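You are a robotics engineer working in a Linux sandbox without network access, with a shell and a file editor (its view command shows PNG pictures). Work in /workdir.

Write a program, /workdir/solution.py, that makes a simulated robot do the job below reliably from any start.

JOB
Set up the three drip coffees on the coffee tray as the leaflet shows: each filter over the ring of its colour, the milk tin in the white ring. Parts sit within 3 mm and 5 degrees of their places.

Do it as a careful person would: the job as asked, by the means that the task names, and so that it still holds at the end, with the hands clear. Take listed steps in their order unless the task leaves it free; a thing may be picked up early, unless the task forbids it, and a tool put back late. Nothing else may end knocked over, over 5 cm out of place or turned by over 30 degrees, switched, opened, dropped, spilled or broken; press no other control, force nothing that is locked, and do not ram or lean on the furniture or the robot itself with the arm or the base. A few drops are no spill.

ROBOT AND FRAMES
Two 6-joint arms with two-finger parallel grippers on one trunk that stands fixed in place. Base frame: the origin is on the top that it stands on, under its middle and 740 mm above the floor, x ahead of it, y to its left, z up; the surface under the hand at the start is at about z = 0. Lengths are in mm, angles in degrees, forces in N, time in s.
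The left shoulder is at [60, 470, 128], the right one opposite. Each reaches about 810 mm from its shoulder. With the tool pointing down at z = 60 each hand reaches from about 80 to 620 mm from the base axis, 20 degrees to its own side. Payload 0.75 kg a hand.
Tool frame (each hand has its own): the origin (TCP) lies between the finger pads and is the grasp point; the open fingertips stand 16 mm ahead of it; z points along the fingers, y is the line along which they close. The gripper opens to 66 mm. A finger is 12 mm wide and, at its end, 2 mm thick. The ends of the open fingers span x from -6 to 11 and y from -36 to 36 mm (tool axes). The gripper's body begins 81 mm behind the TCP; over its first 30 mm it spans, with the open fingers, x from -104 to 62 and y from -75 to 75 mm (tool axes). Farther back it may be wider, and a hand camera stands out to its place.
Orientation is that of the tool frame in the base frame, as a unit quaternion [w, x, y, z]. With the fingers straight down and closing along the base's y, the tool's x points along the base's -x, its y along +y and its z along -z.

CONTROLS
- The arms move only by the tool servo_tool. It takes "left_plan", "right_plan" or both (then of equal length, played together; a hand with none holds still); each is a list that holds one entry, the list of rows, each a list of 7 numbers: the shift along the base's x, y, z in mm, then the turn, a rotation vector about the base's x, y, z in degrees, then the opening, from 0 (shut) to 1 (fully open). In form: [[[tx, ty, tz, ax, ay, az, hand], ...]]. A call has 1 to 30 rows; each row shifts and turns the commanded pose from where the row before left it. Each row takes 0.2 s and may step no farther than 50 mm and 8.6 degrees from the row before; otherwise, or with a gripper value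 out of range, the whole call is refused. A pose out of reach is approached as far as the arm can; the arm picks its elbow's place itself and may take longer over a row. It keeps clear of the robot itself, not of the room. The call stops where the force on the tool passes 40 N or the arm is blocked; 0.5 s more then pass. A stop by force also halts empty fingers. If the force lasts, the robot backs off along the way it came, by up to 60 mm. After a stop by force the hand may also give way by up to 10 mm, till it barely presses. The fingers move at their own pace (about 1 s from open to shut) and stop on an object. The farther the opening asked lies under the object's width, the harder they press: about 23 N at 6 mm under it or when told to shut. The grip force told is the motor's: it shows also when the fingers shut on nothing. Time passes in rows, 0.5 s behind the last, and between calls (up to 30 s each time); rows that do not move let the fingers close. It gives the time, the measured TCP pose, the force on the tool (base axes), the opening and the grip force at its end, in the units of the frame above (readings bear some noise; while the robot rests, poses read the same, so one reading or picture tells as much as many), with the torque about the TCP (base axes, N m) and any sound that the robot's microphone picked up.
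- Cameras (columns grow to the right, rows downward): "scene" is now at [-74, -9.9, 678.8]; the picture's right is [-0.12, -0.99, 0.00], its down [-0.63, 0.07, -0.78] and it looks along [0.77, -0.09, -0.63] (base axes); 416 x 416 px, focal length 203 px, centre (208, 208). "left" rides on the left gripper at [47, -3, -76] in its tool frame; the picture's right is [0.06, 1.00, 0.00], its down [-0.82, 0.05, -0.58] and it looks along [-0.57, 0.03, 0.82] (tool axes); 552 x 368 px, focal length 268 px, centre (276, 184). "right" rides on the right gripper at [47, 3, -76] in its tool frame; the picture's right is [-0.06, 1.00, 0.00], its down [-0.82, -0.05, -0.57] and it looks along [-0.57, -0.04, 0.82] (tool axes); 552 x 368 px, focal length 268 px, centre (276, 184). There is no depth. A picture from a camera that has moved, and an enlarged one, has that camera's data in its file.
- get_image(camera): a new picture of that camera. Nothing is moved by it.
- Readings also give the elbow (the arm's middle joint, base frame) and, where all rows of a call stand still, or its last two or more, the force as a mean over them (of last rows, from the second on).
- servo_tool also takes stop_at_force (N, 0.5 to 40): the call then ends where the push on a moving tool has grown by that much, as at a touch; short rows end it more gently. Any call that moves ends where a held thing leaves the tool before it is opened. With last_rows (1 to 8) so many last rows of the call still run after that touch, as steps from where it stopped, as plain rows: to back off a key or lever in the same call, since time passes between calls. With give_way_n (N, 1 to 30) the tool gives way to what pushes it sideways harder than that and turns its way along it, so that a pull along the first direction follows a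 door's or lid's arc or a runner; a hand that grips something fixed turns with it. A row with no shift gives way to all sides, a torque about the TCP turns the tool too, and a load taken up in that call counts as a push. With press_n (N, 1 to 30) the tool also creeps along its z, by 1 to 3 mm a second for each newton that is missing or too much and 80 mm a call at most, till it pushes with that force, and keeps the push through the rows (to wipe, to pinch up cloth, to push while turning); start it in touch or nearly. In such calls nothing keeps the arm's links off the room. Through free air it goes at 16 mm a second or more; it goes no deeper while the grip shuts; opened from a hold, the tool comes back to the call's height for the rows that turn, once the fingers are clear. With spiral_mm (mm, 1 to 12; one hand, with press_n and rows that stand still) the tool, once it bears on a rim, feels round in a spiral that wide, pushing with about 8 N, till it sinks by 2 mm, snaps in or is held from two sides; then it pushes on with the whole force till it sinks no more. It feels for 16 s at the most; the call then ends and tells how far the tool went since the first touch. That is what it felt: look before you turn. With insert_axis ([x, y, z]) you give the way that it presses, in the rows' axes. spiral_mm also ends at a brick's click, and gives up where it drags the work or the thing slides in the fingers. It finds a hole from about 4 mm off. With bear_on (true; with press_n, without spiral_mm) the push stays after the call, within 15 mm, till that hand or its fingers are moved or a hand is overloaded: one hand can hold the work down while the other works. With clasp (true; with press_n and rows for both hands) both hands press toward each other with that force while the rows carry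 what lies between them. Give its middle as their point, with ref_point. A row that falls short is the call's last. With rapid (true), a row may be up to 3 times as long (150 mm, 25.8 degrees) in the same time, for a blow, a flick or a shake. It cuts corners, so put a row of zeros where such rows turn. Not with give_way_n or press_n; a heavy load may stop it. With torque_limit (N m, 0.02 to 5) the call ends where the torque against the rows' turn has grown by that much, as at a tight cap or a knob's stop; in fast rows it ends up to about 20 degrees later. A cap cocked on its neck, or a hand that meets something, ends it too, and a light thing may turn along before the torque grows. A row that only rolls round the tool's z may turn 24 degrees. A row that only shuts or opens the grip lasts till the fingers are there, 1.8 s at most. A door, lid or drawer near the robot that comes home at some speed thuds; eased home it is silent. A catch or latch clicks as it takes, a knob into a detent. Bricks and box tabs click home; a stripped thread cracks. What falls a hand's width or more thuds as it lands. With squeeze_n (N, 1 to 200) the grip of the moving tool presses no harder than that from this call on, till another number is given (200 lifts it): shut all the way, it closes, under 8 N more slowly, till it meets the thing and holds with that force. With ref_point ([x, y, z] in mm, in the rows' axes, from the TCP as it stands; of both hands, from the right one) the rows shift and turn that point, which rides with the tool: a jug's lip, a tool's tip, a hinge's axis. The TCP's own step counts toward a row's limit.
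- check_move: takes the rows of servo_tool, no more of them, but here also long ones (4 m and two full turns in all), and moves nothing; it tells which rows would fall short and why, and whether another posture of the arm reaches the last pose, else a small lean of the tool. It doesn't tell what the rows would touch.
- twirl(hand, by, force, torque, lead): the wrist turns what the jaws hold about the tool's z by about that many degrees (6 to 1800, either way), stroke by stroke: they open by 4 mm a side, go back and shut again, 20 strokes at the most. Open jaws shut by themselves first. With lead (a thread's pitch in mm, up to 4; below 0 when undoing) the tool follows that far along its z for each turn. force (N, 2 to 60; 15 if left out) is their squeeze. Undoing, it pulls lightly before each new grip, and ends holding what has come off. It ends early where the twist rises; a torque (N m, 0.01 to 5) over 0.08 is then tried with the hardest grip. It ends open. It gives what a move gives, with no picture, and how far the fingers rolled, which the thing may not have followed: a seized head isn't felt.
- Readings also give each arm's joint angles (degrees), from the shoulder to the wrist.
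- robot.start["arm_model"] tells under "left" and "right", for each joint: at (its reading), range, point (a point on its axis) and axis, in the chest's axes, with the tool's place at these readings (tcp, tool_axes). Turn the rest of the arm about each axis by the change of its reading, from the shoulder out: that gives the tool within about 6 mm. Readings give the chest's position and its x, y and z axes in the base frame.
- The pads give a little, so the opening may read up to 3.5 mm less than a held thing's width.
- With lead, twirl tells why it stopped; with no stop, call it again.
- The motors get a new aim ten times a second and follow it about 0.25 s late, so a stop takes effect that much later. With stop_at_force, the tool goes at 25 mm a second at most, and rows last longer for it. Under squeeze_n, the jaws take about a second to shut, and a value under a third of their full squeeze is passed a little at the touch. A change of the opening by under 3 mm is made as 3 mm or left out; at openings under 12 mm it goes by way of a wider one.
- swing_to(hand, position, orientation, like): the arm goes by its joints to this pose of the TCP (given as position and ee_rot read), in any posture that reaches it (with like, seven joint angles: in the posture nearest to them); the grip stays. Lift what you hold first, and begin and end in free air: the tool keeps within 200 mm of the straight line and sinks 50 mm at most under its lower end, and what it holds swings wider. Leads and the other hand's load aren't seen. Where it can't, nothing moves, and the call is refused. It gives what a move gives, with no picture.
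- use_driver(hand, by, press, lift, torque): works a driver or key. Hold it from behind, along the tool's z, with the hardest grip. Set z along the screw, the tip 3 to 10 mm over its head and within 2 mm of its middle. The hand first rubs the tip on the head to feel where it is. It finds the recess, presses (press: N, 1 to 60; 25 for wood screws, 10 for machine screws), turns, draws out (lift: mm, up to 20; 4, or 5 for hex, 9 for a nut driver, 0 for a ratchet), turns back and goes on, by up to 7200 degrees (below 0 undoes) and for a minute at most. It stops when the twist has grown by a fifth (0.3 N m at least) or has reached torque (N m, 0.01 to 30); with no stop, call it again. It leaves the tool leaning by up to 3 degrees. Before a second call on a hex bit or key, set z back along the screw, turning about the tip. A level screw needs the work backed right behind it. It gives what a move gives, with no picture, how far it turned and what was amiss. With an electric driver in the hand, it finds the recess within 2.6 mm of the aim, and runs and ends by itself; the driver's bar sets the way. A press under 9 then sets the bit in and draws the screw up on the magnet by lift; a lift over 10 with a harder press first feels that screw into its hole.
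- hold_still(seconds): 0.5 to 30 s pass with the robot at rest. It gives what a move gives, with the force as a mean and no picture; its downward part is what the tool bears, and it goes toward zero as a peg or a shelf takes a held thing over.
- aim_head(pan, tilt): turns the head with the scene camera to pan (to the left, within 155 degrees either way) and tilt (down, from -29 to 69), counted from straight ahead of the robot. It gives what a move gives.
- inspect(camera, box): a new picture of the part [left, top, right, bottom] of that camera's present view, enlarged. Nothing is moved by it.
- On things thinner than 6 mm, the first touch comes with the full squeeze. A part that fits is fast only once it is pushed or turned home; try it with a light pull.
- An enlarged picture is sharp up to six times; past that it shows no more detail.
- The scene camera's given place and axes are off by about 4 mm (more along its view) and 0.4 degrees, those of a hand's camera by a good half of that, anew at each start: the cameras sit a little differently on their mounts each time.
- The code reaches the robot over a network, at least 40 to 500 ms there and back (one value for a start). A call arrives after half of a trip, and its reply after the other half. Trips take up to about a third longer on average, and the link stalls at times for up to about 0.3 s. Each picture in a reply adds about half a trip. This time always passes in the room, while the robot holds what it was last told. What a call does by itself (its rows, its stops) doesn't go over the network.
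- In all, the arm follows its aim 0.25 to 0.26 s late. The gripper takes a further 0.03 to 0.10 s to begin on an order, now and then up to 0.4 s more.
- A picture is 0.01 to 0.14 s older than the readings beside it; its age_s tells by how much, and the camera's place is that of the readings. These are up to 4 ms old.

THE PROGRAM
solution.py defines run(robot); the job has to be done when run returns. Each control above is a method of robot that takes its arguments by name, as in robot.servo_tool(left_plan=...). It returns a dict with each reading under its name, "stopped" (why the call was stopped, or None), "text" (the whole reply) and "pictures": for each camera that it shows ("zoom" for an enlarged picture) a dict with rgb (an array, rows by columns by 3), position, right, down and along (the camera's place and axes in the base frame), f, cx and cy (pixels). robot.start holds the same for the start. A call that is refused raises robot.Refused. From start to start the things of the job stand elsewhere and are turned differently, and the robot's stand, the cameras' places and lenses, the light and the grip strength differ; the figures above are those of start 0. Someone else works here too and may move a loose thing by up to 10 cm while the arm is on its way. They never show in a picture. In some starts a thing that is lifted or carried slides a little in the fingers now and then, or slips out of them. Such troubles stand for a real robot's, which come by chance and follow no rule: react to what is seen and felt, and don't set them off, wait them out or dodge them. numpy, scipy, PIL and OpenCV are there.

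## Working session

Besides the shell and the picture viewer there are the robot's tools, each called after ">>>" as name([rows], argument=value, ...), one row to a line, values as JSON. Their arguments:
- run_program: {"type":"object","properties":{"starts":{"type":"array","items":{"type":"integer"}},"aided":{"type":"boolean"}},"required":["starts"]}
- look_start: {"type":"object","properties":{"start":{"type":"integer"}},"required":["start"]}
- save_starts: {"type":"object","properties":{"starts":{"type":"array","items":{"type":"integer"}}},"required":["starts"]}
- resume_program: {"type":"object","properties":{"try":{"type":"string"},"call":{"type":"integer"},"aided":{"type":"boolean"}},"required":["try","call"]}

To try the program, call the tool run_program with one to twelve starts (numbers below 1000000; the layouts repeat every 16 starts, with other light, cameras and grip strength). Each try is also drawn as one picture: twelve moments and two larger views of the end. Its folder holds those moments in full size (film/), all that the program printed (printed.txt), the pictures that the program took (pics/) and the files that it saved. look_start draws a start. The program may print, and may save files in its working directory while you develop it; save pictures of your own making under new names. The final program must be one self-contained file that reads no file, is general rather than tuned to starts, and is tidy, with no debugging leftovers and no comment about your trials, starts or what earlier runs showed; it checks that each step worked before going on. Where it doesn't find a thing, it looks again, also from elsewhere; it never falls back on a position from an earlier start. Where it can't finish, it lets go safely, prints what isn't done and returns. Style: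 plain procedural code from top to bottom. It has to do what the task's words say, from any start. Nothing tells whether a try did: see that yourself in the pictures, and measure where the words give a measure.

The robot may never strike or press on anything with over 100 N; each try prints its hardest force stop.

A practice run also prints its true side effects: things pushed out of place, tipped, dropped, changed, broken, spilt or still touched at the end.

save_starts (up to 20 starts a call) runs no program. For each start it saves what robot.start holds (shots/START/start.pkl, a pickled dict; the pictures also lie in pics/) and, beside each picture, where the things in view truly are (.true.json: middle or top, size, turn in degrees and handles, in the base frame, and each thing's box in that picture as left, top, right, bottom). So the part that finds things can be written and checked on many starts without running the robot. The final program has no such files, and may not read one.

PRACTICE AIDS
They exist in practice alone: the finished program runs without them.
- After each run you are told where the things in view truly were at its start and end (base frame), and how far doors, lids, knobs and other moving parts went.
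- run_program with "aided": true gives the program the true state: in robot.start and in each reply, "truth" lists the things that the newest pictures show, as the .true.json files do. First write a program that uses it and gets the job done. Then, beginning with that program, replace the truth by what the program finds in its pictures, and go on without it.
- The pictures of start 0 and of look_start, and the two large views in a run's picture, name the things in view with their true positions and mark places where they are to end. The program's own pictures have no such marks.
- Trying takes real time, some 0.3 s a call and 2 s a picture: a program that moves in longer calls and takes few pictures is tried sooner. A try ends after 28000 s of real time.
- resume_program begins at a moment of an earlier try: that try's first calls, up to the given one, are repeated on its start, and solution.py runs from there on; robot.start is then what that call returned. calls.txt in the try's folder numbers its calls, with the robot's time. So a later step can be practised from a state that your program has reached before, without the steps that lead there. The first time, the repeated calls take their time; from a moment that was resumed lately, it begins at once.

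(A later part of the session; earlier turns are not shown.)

```bash
cd /workdir; cat src/i_track.py src/j_job.py
```

```text
# ---------------------------------------------------------------- keeping track of the table

# How far from its ring's middle a part may sit before it is set once more. Those that
# carry others get less, because the offsets add up.
LEEWAY = {"tin": 2.2, "glass": 2.2, "plate": 1.8, "chamber": 1.8, "disc": 2.7, "lid": 2.2}
DISC_PLAY = 1.9


def note_changes(world):
    """Marks where parts were lost, and where the head sees a change that no known part explains."""
    first, now = world["head"]["tones"], world["latest"]["tones"]
    difference = now * np.median((first + 1) / (now + 1)) - first
    mask = np.clip(np.linalg.norm(cv2.GaussianBlur(difference, (0, 0), 0.6), axis=2) / 14 - 0.6, 0, 1)
    mask = cv2.morphologyEx(mask, cv2.MORPH_CLOSE, np.ones((7, 7)))
    for parts, mark in ((world["lost"], 0.5), (world["parts"], 0)):
        for part in parts:
            pixels = project(world["head"], skin_in_place(part))
            shape = cv2.fillConvexPoly(0 * mask, cv2.convexHull(np.int32(np.rint(pixels))), 1)
            mask = np.maximum(mask, mark * shape) if mark else mask * (1 - shape)
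    world["changed"] = cv2.GaussianBlur(mask, (0, 0), 1.2)


def survey(robot, world, area):
    """The head's enlarged view of an area of the table."""
    whole = robot.get_image(camera="scene")["pictures"]["scene"]
    world["latest"] = view_of(whole)
    world.setdefault("head", world["latest"])
    corners = box_corners([*area[0], 0], [*area[1], 100])
    return head_view(world, stitched(whole, head_tiles(robot, world, corners, 70)))


def first_survey(robot, world):
    """Finds the tray, the mat, the leaflet and the parts. Returns whether the tray was found."""
    for pan, tilt in ((-6, 50), (0, 44), (-12, 56)):
        robot.aim_head(pan=pan, tilt=tilt)
        world.pop("head", None)
        view = survey(robot, world, WORK_AREA)
        if found := find_rings(view, []):
            break
    else:
        return False
    world["rings"], world["tray"] = found
    world["mat"] = find_mat(view, world["tray"])
    refine_head(view, world, False)
    world["mat"] = find_mat(view, world["tray"])
    find_parts(view, world, WORK_AREA)
    refine_head(view, world, False)
    world["mat"] = find_mat(view, world["tray"])
    refine_head(view, world, True)
    world["leaflet"], world["ground"] = find_leaflet(world["head"]), ground_of(world)
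    return True


def forget(world, part):
    """Strikes off a part that isn't where it was thought to be, and what sat on it."""
    world["parts"] = [other for other in world["parts"] if other is not part]
    world["lost"].append(part)
    for other in world["parts"]:
        if other.get("seat") is part:
            forget(world, other)


def follow_tray(view, world):
    """Finds the tray anew if it has been moved, and with it what stands on it."""
    rings = [dict(ring) for ring in world["rings"].values()]
    placed = [part for part in world["parts"] if part.get("ring")]
    support = fit([(view, ring) for ring in rings], [loose(rings, 0.3, 0.1, world["tray"]["p"])],
                  world["parts"], (2, 1.5))
    if sum((share - 0.25) * count for share, count in support) > 0:
        return
    found = find_rings(view, [])
    if found and np.linalg.norm(found[1]["p"] - world["tray"]["p"]) > 3:
        old, new = (unit(each["white"]["p"] - each["red"]["p"]) for each in (world["rings"], found[0]))
        twist = np.r_[found[1]["p"] - world["tray"]["p"], turn_of(aligning(old, new))]
        for body in placed + list(world["rings"].values()) + [world["tray"]]:
            shift_body(body, twist, world["tray"]["p"])
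        world["ground"] = ground_of(world)


def look_over(robot, world, place, height):
    """Takes the nearer hand to where its camera looks down on a place. Returns its arm, or None."""
    hand = nearer_hand(place)
    arm = world["arms"][hand]
    far = np.linalg.norm((place - SHOULDER[hand])[:2])
    pose = overlooking(hand, place, np.interp(far, [180, 480, 640, 760], [100, 400, 470, 500]), height)
    arm["opening"] = FULL_OPENING
    return arm if make_ready(robot, world, arm) and travel(robot, world, arm, pose) else None


def borne_out(robot, world, part):
    """Whether a close look with a hand shows the part where it was found."""
    place = middle_of(part)
    arm = look_over(robot, world, place, 150) or look_over(robot, world, place, 260)
    view = arm and check_place(robot, world, arm, part, 2.0, 3.0)
    return bool(view) and part["share"] - borrowed(view, part, standing(world, part)) > 0.4


def search(robot, world, view, area, likely, least):
    """Looks for the missing parts, fallen ones too, and has a hand check the weaker finds."""
    found = find_parts(view, world, area, likely, True, least)
    for part in found:
        if part["share"] < 0.8 and not borne_out(robot, world, part):
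            forget(world, part)
    return found


def search_by_hand(robot, world):
    """Looks for the missing parts with the hands: where they were last, then all over the mat."""
    mat = world["mat"]
    places = [part["p"] for part in world["lost"][::-1]
              if (part["kind"], part["colour"]) in missing_parts(world)]
    places = places[:4] + [mat["p"] + mat["R"] @ [x, y, 0] for x, y in (
        (150, 100), (110, 330), (-110, 300), (150, -100), (110, -330), (-110, -300))]
    for place in places:
        if not (missing_parts(world) and (arm := look_over(robot, world, place, 235))):
            continue
        view = look(robot, world, arm)
        for part in world["lost"][::-1]:
            if ((part["kind"], part["colour"]) in missing_parts(world) and part.get("ring")
                    and placed_part(world, part["kind"], part["ring"]) is None
                    and placed_part(world, SEATS[part["kind"]][0], part["ring"]) is part["seat"]):
                part["share"] = 0
                if find_again(view, part, standing(world)) > 0.65:
                    world["parts"].append(part)
                    judge_seat(view, world, part)
        area = np.clip([place[:2] - 150, place[:2] + 150], *TABLE_AREA)
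        search(robot, world, view, area, anywhere, 0.5)


def resurvey(robot, world):
    """Looks over the table again, and finds anew the parts that aren't where they were."""
    for arm in world["arms"].values():
        park(robot, world, arm)
    view = survey(robot, world, TABLE_AREA)
    follow_tray(view, world)
    covered = [part.get("seat") for part in world["parts"]]
    for part in world["parts"]:
        part["costs"] = {}
        if part["kind"] in ("glass", "plate") and any(part is seat for seat in covered):
            continue
        guess = dict(part)
        share, count = fit([(view, guess)], [freedom(world, guess)], standing(world, part))[0]
        if part.get("ring"):
            if count > 25 and share < 0.2:
                forget(world, part)
        elif (share < 0.35 if count > 25 else part.get("doubted")):
            forget(world, part)
        elif share > 0.5 and np.linalg.norm(guess["p"] - part["p"]) > 3:
            part.update(p=guess["p"], R=guess["R"])
    for part in standing(world):
        part.pop("doubted", None)
    note_changes(world)
    likely = partial(changed_at, world)
    find_parts(view, world, TABLE_AREA, likely, least=0.8)
    for _ in range(3):
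        if not search(robot, world, view, TABLE_AREA, likely, 0.42):
            break
    search_by_hand(robot, world)


def make_ready(robot, world, arm):
    """Gets the other hand out of the way. Returns whether this one knows where it is."""
    for other in world["arms"].values():
        if other is not arm:
            park(robot, world, other)
    arm["ready"] = arm.get("ready") or get_bearings(robot, world, arm)
    return arm["ready"]


def measure_reach(robot, world):
    """Gets both hands' bearings, and shifts the map to lie as far away as the arms find it."""
    ways, gains = [], []
    for hand, arm in world["arms"].items():
        make_ready(robot, world, arm)
        heading = heading_of(hand, world["tray"]["p"] + [180, 0, 0])
        pose = SHOULDER[hand] + about_z(heading) @ [720, 0, -100], pointing(heading, 60 * DEG)
        read = forward(hand, joints_for(arm, pose))[:2]
        ways.append(about_z(heading)[:2, 0])
        gains.append(inverse(hand, *read)[1] - inverse(hand, *pose)[1])
    shift = np.r_[np.clip(-np.linalg.solve(ways, gains), -20, 20), 0]
    for body in standing(world) + [world["tray"], world["mat"], world["head"]]:
        body["p"] = body["p"] + shift
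    for arm in world["arms"].values():
        arm["errors"][SHOULDER_SHIFT] += shift
    world["leaflet"], world["ground"] = find_leaflet(world["head"]), ground_of(world)


def set_level(view, world, part, height):
    """Fits a part anew that is known to stand level at that height."""
    rim = part["p"] + part["R"][:, 2] * SHAPES[part["kind"]]["rims"][0][1]
    part.update(p=np.r_[rim[:2], height], R=about_z(yaw_of(part["R"])))
    fit([(view, part)], [loose([part], [1.5, 1.5, 0.2], [0.05, 0.05, 0.5], part["p"])],
        standing(world, part), (2.5, 2, 1.5))


def judge_seat(view, world, part):
    """Notes how a part over its ring is amiss, if it is, and whether to set it once more."""
    goal = goal_of(world, part["kind"], part["ring"])
    seated = abs(part["p"][2] - goal["p"][2]) < 2.5 and tilt_of(part) < 4.5 * DEG
    if seated:
        set_level(view, world, part, goal["p"][2])
    if seated and part["kind"] == "disc":
        aside = (part["p"] - goal["seat"]["p"]) * [1, 1, 0]
        part["p"] = part["p"] - unit(aside) * max(0, np.linalg.norm(aside) - DISC_PLAY)
    off = np.linalg.norm((part["p"] - world["rings"][part["ring"]]["p"])[:2])
    mendable = np.linalg.norm((part["p"] - goal["p"])[:2]) > 1
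    turned = 0
    if part["kind"] == "chamber":
        turned = abs(within_half_turn(yaw_of(part["R"]) - yaw_of(goal["R"])))
    part["fault"] = ("doesn't sit level" if not seated else "is off its place" if off > 3
                     else "is turned" if turned > 5 * DEG else None)
    part["settings"] = part.get("settings", 0) + 1
    part["again"] = (part["settings"] < (5 if part["fault"] else 3)
                     and (not seated or turned > 3 * DEG or off > LEEWAY[part["kind"]] and mendable))


# ---------------------------------------------------------------- taking and setting down

PINCH = np.array([0, 0, 10.0])
# A part is let go this far over its seat, so that it isn't dragged along it.
FALL = 2.8


def release(robot, arm, opening):
    """Opens the fingers and draws them back along their length."""
    arm["held"] = None
    set_opening(robot, arm, opening)
    follow(robot, arm, [backed_off(pose_of(arm), BACK_OFF)])


def check_hold(robot, world, arm, seat=None):
    """Looks how the part sits in the fingers. Returns what went wrong, or None."""
    view = look(robot, world, arm, seat, 0.7)
    if arm["held"]["share"] + tint_credit(view, arm["held"]) < 0.35:
        return "it can't be made out in the fingers"
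    return "its seat can't be made out" if seat and view["share"] < 0.3 else None


def still_holds(arm):
    return arm["width"] > arm["gripped"] - 6


def take(robot, world, arm, move):
    """Grips and lifts the part. Returns what went wrong, or None."""
    part = move["part"]
    low, _, width, wide, _ = grip_of(part, move["lean"])
    arm["opening"] = wide
    planned = gripping(part, move["lean"], move["take"])
    if not travel(robot, world, arm, backed_off(planned, BACK_OFF)):
        return "the hand didn't get to it"
    if not check_place(robot, world, arm, part, 1.0, 0.3 if tilt_of(part) < DEG else 3.0):
        forget(world, part)
        return "it isn't where it was"
    pose = gripping(part, move["lean"], move["take"])
    if distance_between(planned, pose) > 20 or any(other.get("doubted") for other in standing(world)):
        return "things have moved"
    pose = leaned(arm["hand"], pose, 3)
    if not (follow(robot, arm, [backed_off(pose, 16)])
            and ease_to(robot, arm, pose, PINCH, pose[1][:, 2], 1.3)):
        release(robot, arm, wide)
        return "the fingers didn't get round it"
    set_opening(robot, arm, 0)
    if abs(arm["width"] + 1 - width) > 4.5:
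        release(robot, arm, wide)
        forget(world, part)
        return "the fingers didn't close on it"
    pose = pose_of(arm)
    pinched = part["p"] + part["R"][:, 2] * low
    part["p"] = part["p"] - pose[1][:, 1] * ((pinched - pose[0]) @ pose[1][:, 1])
    arm.update(held=part, hold=hold_of(pose, part), gripped=arm["width"])
    lifted = shifted(pose, (LIFT + depth_of(part)) * UP)
    part.update(seat=None, ring=None, costs={})
    if not (follow(robot, arm, [lifted]) and still_holds(arm)):
        return "it didn't come up with the hand"
    return check_hold(robot, world, arm)


def present_goal(world, move):
    """The move's goal by the latest knowledge of its seat."""
    goal = move["goal"]
    if goal.get("ring") is None:
        return goal
    return setting_down(goal_of(world, goal["kind"], goal["ring"]), move["lean"], move["put"])


def putting(world, arm, move):
    """The tool's pose that brings the part, as it is held, to its goal; None if there is none."""
    hand, (place, held_axes), goal = arm["hand"], arm["hold"], present_goal(world, move)
    seat, opening = goal.get("seat"), grip_of(goal, move["lean"])[4]
    others = [part for part in standing(world, arm["held"]) if part is not seat]
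    for swerve in (0,) if goal["kind"] == "chamber" and seat else (0, 10, -10, 20, -20):
        axes = gripping(goal, move["lean"], move["put"] + swerve * DEG)[1]
        axes = aligning(axes @ held_axes[:, 2], goal["R"][:, 2]) @ axes
        if goal["kind"] == "chamber" and seat:
            axes = about_z(within_half_turn(yaw_of(goal["R"]) - yaw_of(axes @ held_axes))) @ axes
        level = axes
        for _ in range(3):
            axes = leaned(hand, (goal["p"] - axes @ place, axes), 3)[1]
        if np.linalg.norm(turn_of(axes @ level.T)) > 2.5 * DEG:
            continue
        for higher in range(25 if goal["kind"] == "disc" and seat else 4):
            pose = goal["p"] - axes @ place + higher * UP, axes
            points, margins = robot_points(hand, [pose, backed_off(pose, 20)], opening)
            if (reach_left(hand, pose) > 0
                    and clearance(points, margins, others, [world["leaflet"]]).min() > -2
                    and clearance(points, margins, [seat] if seat else [], world["ground"]).min() > -1):
                return pose
    return None


def put(robot, world, arm, move, anyhow=False):
    """Carries the held part to its goal and lowers it. Returns what went wrong, or None."""
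    hand, goal = arm["hand"], move["goal"]
    seat = goal.get("seat")
    watched = seat if seat and seat["kind"] != "ring" else None
    for _ in range(3):
        if (pose := putting(world, arm, move)) is None:
            return "it has shifted too far in the fingers"
        rim = goal["p"][2] + move["rise"] - HOVER
        gate = max(0, rim - place_of(pose, arm["hold"][0])[2])
        over = leaned(hand, shifted(pose, (gate + HOVER) * UP), 5)
        if not (travel(robot, world, arm, over, anyhow) and still_holds(arm)):
            return "it didn't get to its place"
        for height, tolerance in ((FALL, 0.7), (FALL, 0.9)) if seat else ((1.5, 3),):
            if (trouble := check_hold(robot, world, arm, watched)) and not anyhow:
                return trouble
            if (pose := putting(world, arm, move)) is None:
                return "it has shifted too far in the fingers"
            arrived = ease_to(robot, arm, shifted(pose, height * UP), arm["hold"][0], -UP, tolerance,
                              gate - height)
            if not still_holds(arm):
                return "it slipped out"
            if not arrived:
                break
        if arrived or anyhow:
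            return None
        follow(robot, arm, [over])
    return "it doesn't go into its seat"


def let_go(robot, world, arm, move):
    """Opens the fingers, backs off, and looks whether the part stands where it should."""
    part, goal = arm["held"], move["goal"]
    part.update(carried(pose_of(arm), arm["hold"]))
    release(robot, arm, grip_of(part, move["lean"])[4])
    if goal.get("ring"):
        height = goal_of(world, part["kind"], goal["ring"])["p"][2]
    else:
        height = resting(world, part["p"][None, :2])[0][0, 2]
    if not goal.get("stays_lying"):
        part.update(p=np.r_[part["p"][:2], height], R=aligning(part["R"][:, 2], UP) @ part["R"],
                    seat=goal.get("seat"), ring=goal.get("ring"))
    if not (view := check_place(robot, world, arm, part, [2, 2, 1], [1.5, 1.5, 3])):
        forget(world, part)
        return "it isn't where it was let go"
    if goal.get("ring"):
        judge_seat(view, world, part)
    elif rests_level(world, part):
        set_level(view, world, part, height)
    return None


def set_aside(robot, world, arm, move):
    """After trouble, sets down what the hand holds on a free spot nearby."""
    part, hand = arm["held"], arm["hand"]
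    here = pose_of(arm)[0]
    spots = sorted(free_spots(world, part), key=lambda pair: np.linalg.norm((pair[0] - here)[:2]) / 50
                   + max(0, 30 - pair[1]) / 4 + stretch(hand, pair[0]))
    for spot, _ in spots[::2]:
        if not still_holds(arm):
            break
        azimuth = heading_of(hand, spot)
        upright = dict(part, p=spot, R=np.eye(3), seat=None, ring=None)
        stop = setting_down(upright, move["lean"], azimuth)
        if move["goal"].get("stays_lying"):
            stop = laid_at(move["goal"], spot, azimuth)
        aside = dict(move, goal=stop, put=azimuth, rise=HOVER)
        if putting(world, arm, aside) and put(robot, world, arm, aside, anyhow=True) is None:
            let_go(robot, world, arm, aside)
            return
    lose(robot, world, arm, move)


def lose(robot, world, arm, move):
    """Takes the hand away from a part that has left it, and notes where that part may be."""
    part, goal = arm["held"], move["goal"]
    part.update(carried(pose_of(arm), arm["hold"]))
    if goal.get("ring") and np.linalg.norm((part["p"] - goal["p"])[:2]) < 20:
        seated = goal_of(world, part["kind"], goal["ring"])
        part.update(p=seated["p"], seat=seated["seat"], ring=seated["ring"])
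    forget(world, part)
    release(robot, arm, arm["width"] + 6 if still_holds(arm) else grip_of(part, move["lean"])[4])


def do_move(robot, world, move):
    """Takes a part and sets it down. Returns what went wrong, or None."""
    arm, part = world["arms"][move["hand"]], move["part"]
    if not make_ready(robot, world, arm):
        return "the hand's camera doesn't make out the table"
    trouble = take(robot, world, arm, move) or put(robot, world, arm, move)
    if trouble is None:
        return let_go(robot, world, arm, move)
    if arm["held"] and not still_holds(arm):
        lose(robot, world, arm, move)
        return "it slipped out"
    part.setdefault("failed", []).append(move)
    if arm["held"]:
        set_aside(robot, world, arm, move)
    return trouble


# ---------------------------------------------------------------- the job

MOST_MOVES, MOST_TROUBLES = 70, 14


def name_of(kind, colour):
    return f"{colour} {kind}" if colour else kind


def set_up(robot, world):
    """Moves part after part. It ends when a fresh look shows nothing more that can be done."""
    measure_reach(robot, world)
    search_by_hand(robot, world)
    troubles, just_looked = 0, False
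    for _ in range(MOST_MOVES):
        move = next_move(world)
        if move is None and just_looked or troubles == MOST_TROUBLES:
            return
        trouble = do_move(robot, world, move) if move else None
        if trouble:
            print(f"The {name_of(move['part']['kind'], move['part']['colour'])}: {trouble}.")
            troubles += 1
        just_looked = move is None
        if just_looked:
            for part in list(filter(is_fallen, world["parts"])):
                forget(world, part)
        if trouble or move is None or any(part.get("doubted") for part in standing(world)):
            resurvey(robot, world)


def report(world):
    """Prints what isn't done, if anything."""
    faults = [f"there is no {goal['kind']} at the {goal['ring']} ring"
              for goal in open_goals(world, COUNT)]
    faults += [f"the {part['kind']} at the {part['ring']} ring {part['fault']}"
               for part in world["parts"] if part.get("ring") and part["fault"]]
    if faults:
        print("Not done: " + "; ".join(faults) + ".")
    else:
        print("The three coffees and the tin are set up.")


def run(robot):
    """Clears the head's view, maps the table, sets up the coffees and takes the hands away."""
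    world = {"arms": {hand: new_arm(hand, robot.start) for hand in HANDS}, "parts": [], "lost": []}
    rows = [[[0, 0, 20, 0, 0, 0, 1]] * 2]
    robot.servo_tool(left_plan=rows, right_plan=rows)
    for hand, arm in world["arms"].items():
        swing(robot, arm, (HOME[hand], pointing(0, 0)))
    if not first_survey(robot, world):
        print("Not done: the coffee tray wasn't found, and nothing was moved.")
        return
    set_up(robot, world)
    for arm in world["arms"].values():
        park(robot, world, arm)
    report(world)
```

```bash
cd /workdir; cat src/h_look.py; cat dev/build.sh; cat dev/x_disc.py; cat dev/t92.py
```

```text
# ---------------------------------------------------------------- looking with a hand

HAND_REACHES = (7, 5, 3, 2, 1.5, 1.5)


def find_mount(arm, picture):
    """Where the hand's camera truly sits on the tool, by how it sees the open fingers."""
    view = view_of(picture)
    view["p"], view["R"] = hold_of(arm["read"], view)
    fingers = dict(new_part("fingers", None, [0, 0, 0]), lines=FINGER_LINES)
    steps = np.c_[view["R"].T * [[0.6], [0.6], [1.5]], np.zeros((3, 3))]
    twist, _ = best_twist(view, *visible_outline(view, fingers, []),
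                          twist_grid((steps[0], 12), (steps[1], 12), (steps[2], 6)), np.zeros(3), 1.2)
    shift_body(view, -twist, np.zeros(3))
    share, _ = fit([(view, fingers)], [loose([view], 3, 0.3, [0, 0, 10])], [], (3, 2, 1.5))[0]
    return share, (view["p"], view["R"])


def carried(pose, hold):
    """The place and axes of something that rides with the tool."""
    return {"p": pose[0] + pose[1] @ hold[0], "R": pose[1] @ hold[1]}


def hand_view(arm, picture):
    view = dict(view_of(picture), **carried(pose_of(arm), arm["mount"]))
    position, axes = arm["mount"]
    view["blocks"] = gripper_blocks((-position @ axes, axes.T), arm["width"], 1.5, False)
    return view


def fade_nearby_error(arm):
    """Lets go of the error that held only where the hand last looked from."""
    position = pose_of(arm)[0]
    kept = 0.95 * np.exp(-np.linalg.norm(position - arm["looked_from"]) / 150)
    arm["looked_from"] = position
    arm["errors"][NEARBY] *= kept
    arm["spread"][NEARBY] *= kept
    arm["spread"][:, NEARBY] *= kept
    arm["spread"][NEARBY, NEARBY] += (1 - kept ** 2) * np.diag(ERROR_SIZES[NEARBY] ** 2)


def error_slopes(arm):
    """How the tool's true pose changes with each of the arm's errors."""
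    pose = pose_of(arm)
    return np.array([twist_between(pose, true_pose(arm["hand"], arm["q"], arm["errors"] + step))
                     / step.sum() for step in np.diag(0.01 * ERROR_SIZES)]).T


def overall_share(support):
    return sum(share * count for share, count in support) / (sum(count for _, count in support) + 20)


def unsure_ways(view, points, spread, pivot):
    """The hand's spread as six twists, and by how many pixels each moves the points, largest first."""
    sample = points[::len(points) // 60 + 1]
    slopes = np.array([(project(view, pivot + (sample - pivot) @ turn(step[3:]).T + step[:3])
                        - project(view, sample)).ravel() / 1e-4 for step in 1e-4 * np.eye(6)]).T
    root = np.linalg.cholesky(spread)
    _, sizes, ways = np.linalg.svd(slopes @ root / np.sqrt(len(sample)), full_matrices=False)
    return ways @ root.T, sizes


def fitted_twist(view, parts, spread, pivot, twist):
    """Fits the hand from that twist on. Returns the share of the outlines found, and the twist."""
    guess = dict(view)
    shift_body(guess, twist, pivot)
    hand = {"bodies": [guess], "pivot": pivot, "prior": np.linalg.inv(spread), "twist": twist}
    support = fit([(guess, part) for part in parts], [hand], parts, HAND_REACHES)
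    return overall_share(support), hand["twist"]


def rough_twist(view, parts, riders, spread, pivot):
    """The twist of the hand, within its spread, that lays the known things on the edges.

    While the hand is very unsure, a fit can settle on a wrong pose; so it is begun anew
    from all around for as long as that makes it better.
    """
    outlines = [visible_outline(view, part, parts + riders) for part in parts]
    points, tangents = (np.vstack(each) for each in zip(*outlines))
    if len(points) < 30:
        return np.zeros(6)
    ways, sizes = unsure_ways(view, points, spread, pivot)
    axes = [(way * 3 / count, count) for way, size, most in zip(ways, sizes, (22, 22, 5, 3))
            if (count := min(most, int(1.5 * size)))]
    if not axes:
        return np.zeros(6)
    twist = -best_twist(view, points, tangents, twist_grid(*axes), pivot, 1.5)[0]
    hops = [side * way * min(2, 5 / size) for way, size in zip(ways[2:], sizes[2:]) if size > 1
            for side in (1, -1)]
    share = 0
    while hops:
        results = [fitted_twist(view, parts, spread, pivot, twist + hop) for hop in [0] + hops]
        better, onward = max(results, key=lambda result: result[0])
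        if better < share + 0.02:
            break
        share, twist = better, onward
    return twist


def in_sight(view, parts, farthest):
    middles = np.array([middle_of(part) for part in parts])
    depths = (middles - view["p"]) @ view["R"][:, 2]
    seen = inside(view, project(view, middles), -80) & (depths > 20) & (depths < farthest)
    return [part for part, shows in zip(parts, seen) if shows]


def between_pads(part, pose):
    """The unknown for a held part: it can shift and swing along the pads, but hardly across."""
    unknown = loose([part], [3, 0.6, 3], [1.5, 4, 1.5], pose[0] + 10 * pose[1][:, 2])
    frame = np.kron(np.eye(2), pose[1])
    unknown["prior"] = frame @ unknown["prior"] @ frame.T
    return unknown


def follow_handles(view, part, others):
    """Turns a chamber about its axis, by up to 25 degrees, till its handles lie on their edges."""
    for degrees, count in ((1.5, 16), (0.4, 6)):
        points, tangents = visible_outline(view, part, others, 1.0)
        own = np.linalg.norm(((points - part["p"]) @ part["R"])[:, :2], axis=1) > 30
        if own.sum() < 15:
            return
        twists = twist_grid((np.r_[0, 0, 0, degrees * DEG * part["R"][:, 2]], count))
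        twist, score = best_twist(view, points[own], tangents[own], twists, part["p"], 1.2)
        if score < 0.2:
            return
        shift_body(part, twist, part["p"])


def find_held(view, part, pose, others):
    """Fits the held part; if it isn't where it was, searches along the pads. Returns its share."""
    share, _ = fit([(view, part)], [between_pads(part, pose)], others)[0]
    pivot, (x, y, z) = pose[0] + 10 * pose[1][:, 2], pose[1].T
    twists = twist_grid((np.r_[x, 0, 0, 0], 10), (np.r_[z, 0, 0, 0], 12),
                        (np.r_[0, 0, 0, 2 * DEG * y], 10))
    before = dict(part)
    for swung, enough in ((0, 0.7), (35, 0.5), (-35, 0.5)):
        if share >= enough:
            break
        guess = dict(before)
        shift_body(guess, np.r_[0, 0, 0, swung * DEG * y], pivot)
        points, tangents = visible_outline(view, guess, others)
        if len(points) > 10:
            shift_body(guess, best_twist(view, points, tangents, twists, pivot, 2.0)[0], pivot)
        better, count = fit([(view, guess)], [between_pads(guess, pose)], others)[0]
        if better > share + 0.1 and count > 30:
            part.update(p=guess["p"], R=guess["R"])
            share = better
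    if part["kind"] == "chamber":
        follow_handles(view, part, others)
    return share


def find_again(view, part, others):
    """Searches a finger's width around a part's place, also for it tipped. Returns its share."""
    guess = dict(part)
    pixel = np.linalg.norm(middle_of(part) - view["p"]) / view["f"]
    for shift, degrees in ((3.0, 5.0), (1.0, 2.0)):
        points, tangents = visible_outline(view, guess, others)
        if len(points) < 20:
            return 0
        pivot = points.mean(0)
        twists = tilts_and_shifts(guess, [(shift, 4), (shift, 4), (shift, 3)], degrees, 3)
        blur = max(1.0, round(0.6 * shift / pixel))
        shift_body(guess, best_twist(view, points, tangents, twists, pivot, blur)[0], pivot)
    share, _ = fit([(view, guess)], [loose([guess], 3, 3, pivot)], others, (3, 2, 1.5, 1.5))[0]
    if share > max(0.5, part.get("share", 0) + 0.1):
        part.update(p=guess["p"], R=guess["R"], share=share)
    return part.get("share", 0)


def look(robot, world, arm, watched=None, shift=1.0, degrees=0.2):
    """Takes a picture with the hand and learns from it where the hand truly is.

    The held part and the watched one are fitted too, the latter as far as the shift and
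    the degrees allow. Both get "share", the share of their outline that was found, and
    the view that is returned gets that share for all that stands in sight. What should
    show but doesn't is marked as doubted.
    """
    fade_nearby_error(arm)
    picture = robot.get_image(camera=arm["hand"])["pictures"][arm["hand"]]
    view, pose, held = hand_view(arm, picture), pose_of(arm), arm["held"]
    riders = [view]
    if held:
        held.update(carried(pose, arm["hold"]))
        held["share"] = find_held(view, held, pose, standing(world, held))
        arm["hold"] = hold_of(pose, held)
        riders.append(held)
    if watched:
        watched["share"] = 0
    parts = in_sight(view, standing(world, held), 650)
    if not parts:
        return dict(view, share=0)
    marks = [dict(part) for part in parts]
    slopes = error_slopes(arm)
    spread = slopes @ arm["spread"] @ slopes.T
    hand = {"bodies": riders, "pivot": pose[0], "prior": np.linalg.inv(spread)}
    sightings = [(view, mark) for mark in marks]
    hand["twist"] = rough_twist(view, marks, riders[1:], spread, pose[0])
    for body in riders:
        shift_body(body, hand["twist"], pose[0])
    unknowns = [loose([mark], shift, degrees, mark["p"]) if part is watched
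                else loose([mark], [0.5, 0.5, 0.3], 0.2, mark["p"]) for part, mark in zip(parts, marks)]
    support = fit(sightings, [hand] + unknowns, marks + riders[1:], HAND_REACHES)
    found = overall_share(support)
    if found > 0.3:
        gain = arm["spread"] @ slopes.T @ hand["prior"]
        arm["errors"] += gain @ hand["twist"]
        arm["spread"] -= gain @ (spread - hand["spread"]) @ gain.T
        for part, mark, (share, count) in zip(parts, marks, support):
            if part is watched:
                part["share"] = share
                if share > 0.35:
                    part.update(p=mark["p"], R=mark["R"])
            elif share < 0.2 and count > 45:
                part["doubted"] = True
    if held:
        held.update(carried(pose_of(arm), arm["hold"]))
    return dict(view, share=found, **carried(pose_of(arm), arm["mount"]))


def check_place(robot, world, arm, part, shift, degrees):
    """Looks at a part at rest and corrects its place. Returns the view if it was found."""
    view = look(robot, world, arm, part, shift, degrees)
    if part["share"] < (0.4 if part["kind"] == "disc" and part.get("seat") else 0.6):
        find_again(view, part, standing(world, part))
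    if part["kind"] == "chamber" and part["share"] > 0.4:
        if not part.get("handles"):
            turn_handles(view, part, standing(world, part))
        follow_handles(view, part, standing(world, part))
    if part["kind"] == "tin" and part["share"] > 0.4 and is_fallen(part):
        read_label(view, part, standing(world, part))
    part["share"] += tint_credit(view, part)
    return view if part["share"] > 0.4 else None


def overlooking(hand, place, distance, height, swerve=0):
    """A pose from which the hand's camera has the place in sight, so far out from the shoulder."""
    heading = heading_of(hand, place)
    position = SHOULDER[hand] * [1, 1, 0] + about_z(heading) @ [distance, 0, height]
    axes = pointing(heading + swerve * DEG, max(0, distance - 400) / 4 * DEG)
    return leaned(hand, (position, axes), 20)


def get_bearings(robot, world, arm):
    """Finds the camera's mount, then the arm's errors from two high views of the tray.

    Returns whether the hand made out the things on the table.
    """
    hand, tray = arm["hand"], world["tray"]["p"]
    own_side = tray + 0.45 * (SHOULDER[hand] - tray) * [0, 1, 0]
    best, good = -1, 0
    for place, distance, height, swerve in ((own_side, 400, 210, 0), (tray, 480, 215, 8),
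                                            (tray, 440, 240, -8), (own_side, 450, 180, 0)):
        if not travel(robot, world, arm, overlooking(hand, place, distance, height, swerve)):
            continue
        if best < 0.8:
            share, mount = find_mount(arm, robot.get_image(camera=hand)["pictures"][hand])
            if share > best:
                best, arm["mount"] = share, mount
        good += look(robot, world, arm)["share"] > 0.3
        if good == 2:
            break
    return good > 0


#!/bin/bash
# dev/build.sh [extra files]: solution.py = src parts + extras
cd /workdir
cat src/[a-y]_*.py "$@" > solution.py
python3 -m py_compile solution.py && echo built $(wc -l < solution.py) lines


# ======== experiment: set every disc four times, stop before the lids
_js=judge_seat; _nx=next_move
def judge_seat(view,world,p):
    if p['kind']!='disc': return _js(view,world,p)
    _SNAP['j%d'%_S['n']]=_cp.deepcopy((_light(world),p['ring'],{k:view[k] for k in('p','R','f','centre','blocks')}))
    _js(view,world,p); p['again']=p['settings']<4
    note('DISC',p['ring'],'share %.2f'%p['share'],(p['p']-world['rings'][p['ring']]['p'])[:2].round(2),(p['seat']['p']-world['rings'][p['ring']]['p'])[:2].round(2))
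def next_move(world):
    if not open_goals(world,['disc']) and not any(p.get('again') for p in world['parts']): raise KeyError('done')
    return _nx(world)
from lib import *
import pickle
for run in ('030_start162','030_start132'):
  L,S,H=pickle.load(open(f'/workdir/runs/{run}/log.pkl','rb'))
  for key in [k for k in S if str(k)[0]=='j']:
    world,ring,view=S[key]; part=placed_part(world,'disc',ring); goal=goal_of(world,'disc',ring)
    print(run,key,ring,'p',part['p'],'seat is',part['seat'] is placed_part(world,'chamber',ring))
    others=standing(world,part); under=[part['seat']]; near=[o for o in others if o is not part['seat']]
    for hand in HANDS:
      for lean in LEANS[:7]:
        az=heading_of(hand,part['p']); pose=gripping(part,lean,az); res=[]
        for op in (34,22,18):
            poses=[backed_off(pose,s*BACK_OFF) for s in (0,.2,.5,1)]+[shifted(pose,56*UP)]
            pts,m=robot_points(hand,poses,op); res.append((op,round(clearance(pts[:3],m,under,world['ground']).min(),1),round(clearance(pts,m,near,[world['leaflet']]).min(),1)))
        r=min(reach_left(hand,p) for p in poses)
        if r>0: print('  ',hand,'lean %.0f reach %.0f'%(lean/DEG,r),[tuple(float(x) for x in t) for t in res])
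  break
```

```bash
cd /workdir; sed -n 1,75p src/b_shapes.py; cat dev/t93.py; cat dev/sub.py
```

```text
# ---------------------------------------------------------------- the parts

# Profiles as (radius, height). "solid" is the cut through the material, "rims" are the
# circles that show as edges ("under": only from below), and "walls" are the faces that
# show as side outlines.
SHAPES = {
    "glass": {
        "solid": [(0, 0), (24.8, 0), (29, 80), (26, 80), (21.8, 10), (0, 10)],
        "rims": [(29, 80), (26, 80), (24.7, 1.5), (21.8, 10)],
        "walls": [(24.8, 1.5, 28.9, 80)]},
    "tin": {
        "solid": [(0, 0), (25, 0), (25, 52), (0, 52)],
        "rims": [(24.8, 51.7), (24.8, 48), (24.8, 41), (24.8, 11), (24.8, 4), (24.8, 0.3)],
        "walls": [(24.7, 2, 24.7, 50)]},
    "plate": {
        "solid": [(0, 0), (23.3, 0), (23.3, 6.5), (40, 6.5), (40, 8), (28, 8.5), (28, 17),
                  (25.3, 17), (25.3, 8.5), (0, 8.5)],
        "rims": [(40, 7.9), (27.9, 16.9), (25.3, 16.8), (28, 8.7)],
        "under": [(22.8, 0), (23.7, 6.4), (39.4, 6.4)],
        "walls": []},
    "chamber": {
        "solid": [(0, 0), (23.4, 0), (23.4, 11), (28.4, 16), (28.4, 62), (26, 62), (26, 22),
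                  (0, 22)],
        "rims": [(28.5, 62), (26.1, 62), (28.3, 15.8), (23.4, 1.7)],
        "walls": [(28.3, 16, 28.3, 62)]},
    "disc": {
        "solid": [(0, 0), (24, 0), (24, 3), (3, 3), (3, 16), (6.4, 16), (6.4, 32), (0, 32)],
        "rims": [(24.1, 3), (5.6, 32), (6.4, 16.3)],
        "under": [(24.1, 0)],
        "walls": [(6.4, 16, 6.4, 31), (2.9, 3, 2.9, 16)]},
    "lid": {
        "solid": [(0, 0), (24.3, 0), (24.3, 6), (29.8, 6), (29.8, 7.5), (20, 12), (7.5, 14.5),
                  (7.5, 29), (0, 29)],
        "rims": [(29.7, 7.4), (7.2, 28.6), (7.6, 14.6), (24.2, 0.3)],
        "under": [(29.7, 6)],
        "walls": [(7.5, 15, 7.5, 28)]},
    "handle": {
        "solid": [(0, 28), (5.3, 28), (5.3, 40), (0, 40)],
        "rims": [(4.8, 39.5)],
        "walls": [(5.3, 29, 5.3, 39)]},
    "ring": {
        "solid": [(26.2, 0), (31.2, 0), (31.2, 12), (26.2, 12)],
        "rims": [(31.2, 12), (26.1, 10.9), (31.1, 0.1), (26.2, 0)],
        "walls": []},
}
HANDLE_HEIGHT = 50.0
GRID = 4


def solid_map(profile):
    """The profile as a bitmap over (height, radius), a little shrunk."""
    bitmap = np.zeros((100 * GRID, 100 * GRID), np.uint8)
    cv2.fillPoly(bitmap, [np.int32(np.array(profile) * GRID + [0, 4 * GRID])], 1)
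    return cv2.erode(bitmap, np.ones((5, 5), np.uint8)) > 0


SOLIDS = {kind: solid_map(shape["solid"]) for kind, shape in SHAPES.items()}
HEIGHT = {kind: max(z for _, z in shape["solid"]) for kind, shape in SHAPES.items()}
RADIUS = {kind: max(r for r, _ in shape["solid"]) for kind, shape in SHAPES.items()}


def turn(vector):
    return Rotation.from_rotvec(vector).as_matrix()


def turn_of(matrix):
    return Rotation.from_matrix(matrix).as_rotvec()


def about_z(angle):
    c, s = np.cos(angle), np.sin(angle)
    return np.array([[c, -s, 0], [s, c, 0], [0, 0, 1.0]])


def about_y(angle):
# true disc offsets (radial from the shoulder, lateral) before and after the release, by lean
import pickle,sys,re,glob,numpy as np
np.set_printoptions(precision=1,suppress=True,linewidth=200)
SH={'left':np.array([60,470.]),'right':np.array([60,-470.])}; SG={'teal':(1,-1),'gold':(-1,1),'red':(-1,-1)}
rows=[]
for pre in sys.argv[1:]:
 for f in sorted(glob.glob(f'/workdir/runs/{pre}*/notes.txt')):
  L,S,H=pickle.load(open(f.replace('notes.txt','log.pkl'),'rb')); cur=None
  for l in open(f):
    m=re.search(r'^\s*(\d+) MOVE t\d+ (\w+):\w* \[.*?\] -> (\w+) (\w+) lean (\d+)',l)
    if ' MOVE ' in l: cur=m.groups() if m and m[2]=='disc' else None
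    m=re.search(r'^\s*(\d+)\s+(ok|REDO) off \[\s*(\S+)\s+(\S+?)\s*\] dz (\S+) tilt (\S+)',l)
    if m and cur:
        n=int(m[1]); n0=int(cur[0]); ring,hand,lean=cur[2],cur[3],int(cur[4])
        tr=[t for k in range(n) for t in L[k][2].get('truth',[]) if 'tray' in t['name']][-1]
        a=np.radians(tr['yaw']-90); c=np.array(tr['centre'][:2])+np.array([[np.cos(a),-np.sin(a)],[np.sin(a),np.cos(a)]])@SG[ring]*52
        u=(c-SH[hand])/np.linalg.norm(c-SH[hand]); B=np.array([u,[-u[1],u[0]]])
        def at(k,kind):
            ts=[t for t in L[k][2].get('truth',[]) if kind in t['name'].split() and np.linalg.norm(np.array(t['centre'][:2])-c)<10]
            return (B@(np.array(ts[0]['centre'][:2])-c),ts[0]['centre'][2],ts[0]['tilt']) if ts else (np.full(2,np.nan),np.nan,np.nan)
        b,o,e,ch=at(n-3,'disc'),at(n-2,'disc'),at(n,'disc'),at(n,'chamber'); est=B@[float(m[3]),float(m[4])]
        rows.append((lean,f.split('/')[3],ring,b,o,e,ch,est,L[n-3][2].get(hand+'_ft_force'),float(m[6]),L[n-2][2].get(hand+'_opening')))
rows.sort(key=lambda r:r[0])
for lean,run,ring,b,o,e,ch,est,F,t,w in rows:
    if lean>=19: print(lean,run[1:3]+run[9:],ring[0],'held',b[0],'z%+.0f t%.0f'%(b[1]-142,b[2]),'open',o[0],'z%+.0f'%(o[1]-142),'end',e[0],'ch',ch[0],'est',est,'t',t,'w',w)
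for lo,hi in((0,15),(15,25),(25,33),(33,60)):
    R=[r for r in rows if lo<=r[0]<hi]
    if not R: continue
    b,e,est=(np.array([r[k][0] if k<7 else r[k] for r in R]) for k in(3,5,7))
    print(lo,hi,len(R),'held',np.nanmean(b,0),np.nanstd(b,0),'move',np.nanmean(e-b,0),np.nanstd(e-b,0),'end',np.nanmean(e,0),np.nanstd(e,0),'est-true',np.nanmean(est-e,0),np.nanstd(est-e,0))
def sub(f,a,b):
    s=open(f).read(); assert s.count(a)==1,(f,a,s.count(a)); open(f,'w').write(s.replace(a,b))
def between(f,start,end,b):
    s=open(f).read(); i=s.index(start); j=s.index(end,i) if end else len(s); open(f,'w').write(s[:i]+b+s[j:])
```

```bash
cd /workdir/dev; OMP_NUM_THREADS=1 python t93.py 020 030 2>&1 | tail -90
```

```text
19 20105 g held [ 0.8 -0.6] z+3 t0 open [1.4 0.1] z+0 end [1.4 0.1] ch [0. 0.] est [0.7 1. ] t 0.5 w 17.9
19 20108 g held [0.6 0.8] z+4 t1 open [-0.8  0.6] z+0 end [-0.8  0.6] ch [-0.8  0.6] est [-0.9  0.3] t 0.5 w 17.8
19 20110 r held [ 1.4 -1.3] z+3 t1 open [ 1.4 -1.3] z+0 end [ 1.4 -1.3] ch [ 0.7 -0.6] est [ 1.3 -0.3] t 0.1 w 17.6
19 30161 t held [0. 0.] z+4 t1 open [0. 0.] z+0 end [0. 0.] ch [-0.8  0.5] est [-0.2  0.7] t 0.0 w 17.9
19 30162 g held [1.4 0.1] z+5 t1 open [-0.8  0.6] z+0 end [-0.8  0.6] ch [0.6 0.8] est [-1.4  0.2] t 0.2 w 18.0
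19 30168 g held [0.6 0.8] z+4 t0 open [-1.5  1.3] z+0 end [-1.5  1.3] ch [-0.1  1.4] est [-1.4  1. ] t 0.5 w 17.9
24 20100 t held [-0.6 -0.8] z+1 t1 open [-0.6 -0.8] z+0 end [-0.6 -0.8] ch [-0.6 -0.8] est [-0.8 -0.2] t 0.6 w 17.8
24 20101 g held [0.6 0.8] z+5 t2 open [1.4 0.1] z+0 end [1.4 0.1] ch [0. 0.] est [1.2 0.5] t 1.1 w 17.8
24 20102 g held [0. 0.] z+5 t0 open [0. 0.] z+0 end [0. 0.] ch [0. 0.] est [-0.5 -0.3] t 0.2 w 17.8
24 20104 g held [1.4 0.1] z+2 t1 open [0.6 0.8] z+0 end [0.6 0.8] ch [0. 0.] est [0.2 0.2] t 0.4 w 17.8
24 20110 g held [1.4 0.2] z+2 t0 open [ 2.2 -0.4] z+0 end [ 2.2 -0.4] ch [ 0.7 -0.5] est [ 0.9 -0.9] t 0.6 w 17.8
24 30106 t held [ 0.8 -0.6] z+5 t0 open [ 0.8 -0.6] z+0 end [ 0.8 -0.6] ch [0. 0.] est [ 0.9 -0.7] t 0.2 w 17.8
24 30109 g held [1.4 0.3] z+1 t0 open [ 0.8 -0.6] z+0 end [ 0.8 -0.6] ch [ 0.3 -1.4] est [ 0.6 -0.2] t 0.3 w 17.8
24 30110 g held [ 0.7 -0.5] z+5 t0 open [ 2.2 -0.4] z+0 end [ 2.2 -0.4] ch [-0.   0.1] est [ 0.5 -0.4] t 0.4 w 17.9
24 30132 t held [ 0.8 -0.6] z+4 t1 open [ 0.8 -0.6] z+0 end [ 0.8 -0.6] ch [0. 0.] est [ 0.6 -1. ] t 0.4 w 18.0
24 30137 g held [0. 0.] z+3 t0 open [0. 0.] z+0 end [0. 0.] ch [0. 0.] est [-0.8 -0.2] t 0.1 w 18.0
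28 20103 t held [1.3 1.5] z+6 t0 open [0.6 0.8] z+0 end [0.6 0.8] ch [-0.8  0.6] est [1.1 1.2] t 0.2 w 17.9
28 20106 g held [1.4 0.2] z+7 t0 open [1.2 1.6] z+0 end [1.2 1.6] ch [0.6 0.8] est [0.8 1.4] t 0.5 w 17.8
28 20109 t held [0. 0.] z+7 t1 open [0. 0.] z+0 end [0. 0.] ch [0. 0.] est [-0.3  0.2] t 0.4 w 17.8
28 20109 g held [1.4 0.2] z+6 t0 open [ 2.2 -0.4] z+0 end [ 2.2 -0.4] ch [1.4 0.2] est [-0.6 -0.6] t 2.0 w 17.8
28 30106 g held [2.8 0.4] z+4 t0 open [ 2.2 -0.4] z+0 end [ 2.2 -0.4] ch [1.4 0.2] est [1.4 0.2] t 0.9 w 17.8
28 30137 t held [ 0.8 -0.6] z+6 t1 open [ 0.8 -0.6] z+0 end [ 0.8 -0.6] ch [0. 0.] est [ 1.1 -0.7] t 0.8 w 18.0
32 20101 t held [0. 0.] z+5 t0 open [-2.2  0.5] z+0 end [-2.2  0.5] ch [-1.4 -0.1] est [-1.7  0.4] t 0.4 w 17.8
32 20102 t held [-0.8  0.6] z+7 t2 open [0. 0.] z+0 end [0. 0.] ch [0. 0.] est [0.4 0.5] t 0.3 w 17.8
32 20104 t held [0. 0.] z+8 t0 open [ 0.8 -0.6] z+0 end [ 0.8 -0.6] ch [0. 0.] est [ 0.4 -0. ] t 0.3 w 17.8
32 20105 t held [0. 0.] z+8 t0 open [1.4 0.1] z+0 end [1.4 0.1] ch [0. 0.] est [1.  0.4] t 0.1 w 17.9
32 20108 t held [ 0.1 -1.4] z+8 t1 open [-1.4 -0.1] z+0 end [-1.4 -0.1] ch [-0.5 -2.2] est [-0.9  0.5] t 0.4 w 17.8
32 20110 t held [ 1.4 -1.3] z+8 t1 open [ 0.8 -2.1] z+0 end [ 0.8 -2.1] ch [ 0.6 -0.7] est [-0.1 -0.9] t 0.1 w 17.8
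32 30110 t held [ 2.1 -0.5] z+6 t1 open [ 2.8 -1.1] z+0 end [ 2.8 -1.1] ch [ 1.4 -1.3] est [ 2.5 -0.4] t 0.1 w 17.9
32 30162 t held [0. 0.] z+6 t0 open [0.6 0.8] z+0 end [0.6 0.8] ch [ 0.1 -1.4] est [1.1 0.5] t 0.2 w 17.7
32 30168 t held [0. 0.] z+7 t1 open [-0.1  1.4] z+0 end [-0.1  1.4] ch [0.6 0.8] est [0.1 1.8] t 0.2 w 17.7
36 20103 g held [ 1.5 -1.3] z+9 t0 open [ 1.5 -1.3] z+0 end [ 1.5 -1.3] ch [ 0.8 -0.6] est [ 1.2 -1.2] t 0.6 w 17.6
36 30161 g held [2.  1.1] z+9 t2 open [2.  1.1] z+0 end [2.  1.1] ch [0.6 0.8] est [-0.8  1.4] t 2.0 w 17.9
44 20100 g held [0.6 0.8] z+9 t3 open [0. 0.] z+0 end [0. 0.] ch [1.4 0.2] est [-0.5  0.4] t 0.5 w 17.8
44 30132 g held [1.4 0.2] z+10 t0 open [2.8 0.4] z+0 end [2.8 0.4] ch [0.6 0.8] est [1.6 0.5] t 0.6 w 17.8
48 20106 t held [-2. -1.] z+8 t3 open [-2.8 -0.4] z+0 end [-2.8 -0.4] ch [-1.4 -0.2] est [-2.6  0.5] t 0.4 w 17.8
0 15 18 held [-0.3 -0.3] [0.9 0.7] move [-0.1  0.2] [0.6 0.6] end [-0.4 -0.2] [0.9 0.8] est-true [-0.1  0. ] [0.3 0.4]
15 25 16 held [ 0.7 -0.1] [0.6 0.6] move [-0.2  0. ] [1.  0.4] end [ 0.5 -0.1] [1.  0.6] est-true [-0.5  0.1] [0.5 0.5]
25 33 15 held [ 0.7 -0.1] [0.9 0.7] move [-0.  0.] [0.9 0.8] end [ 0.6 -0. ] [1.3 0.9] est-true [-0.2  0.3] [0.8 0.4]
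33 60 5 held [ 0.7 -0. ] [1.4 1. ] move [-0. -0.] [0.8 0.5] end [ 0.7 -0.1] [2.  0.8] est-true [-0.9  0.4] [1.  0.3]
```

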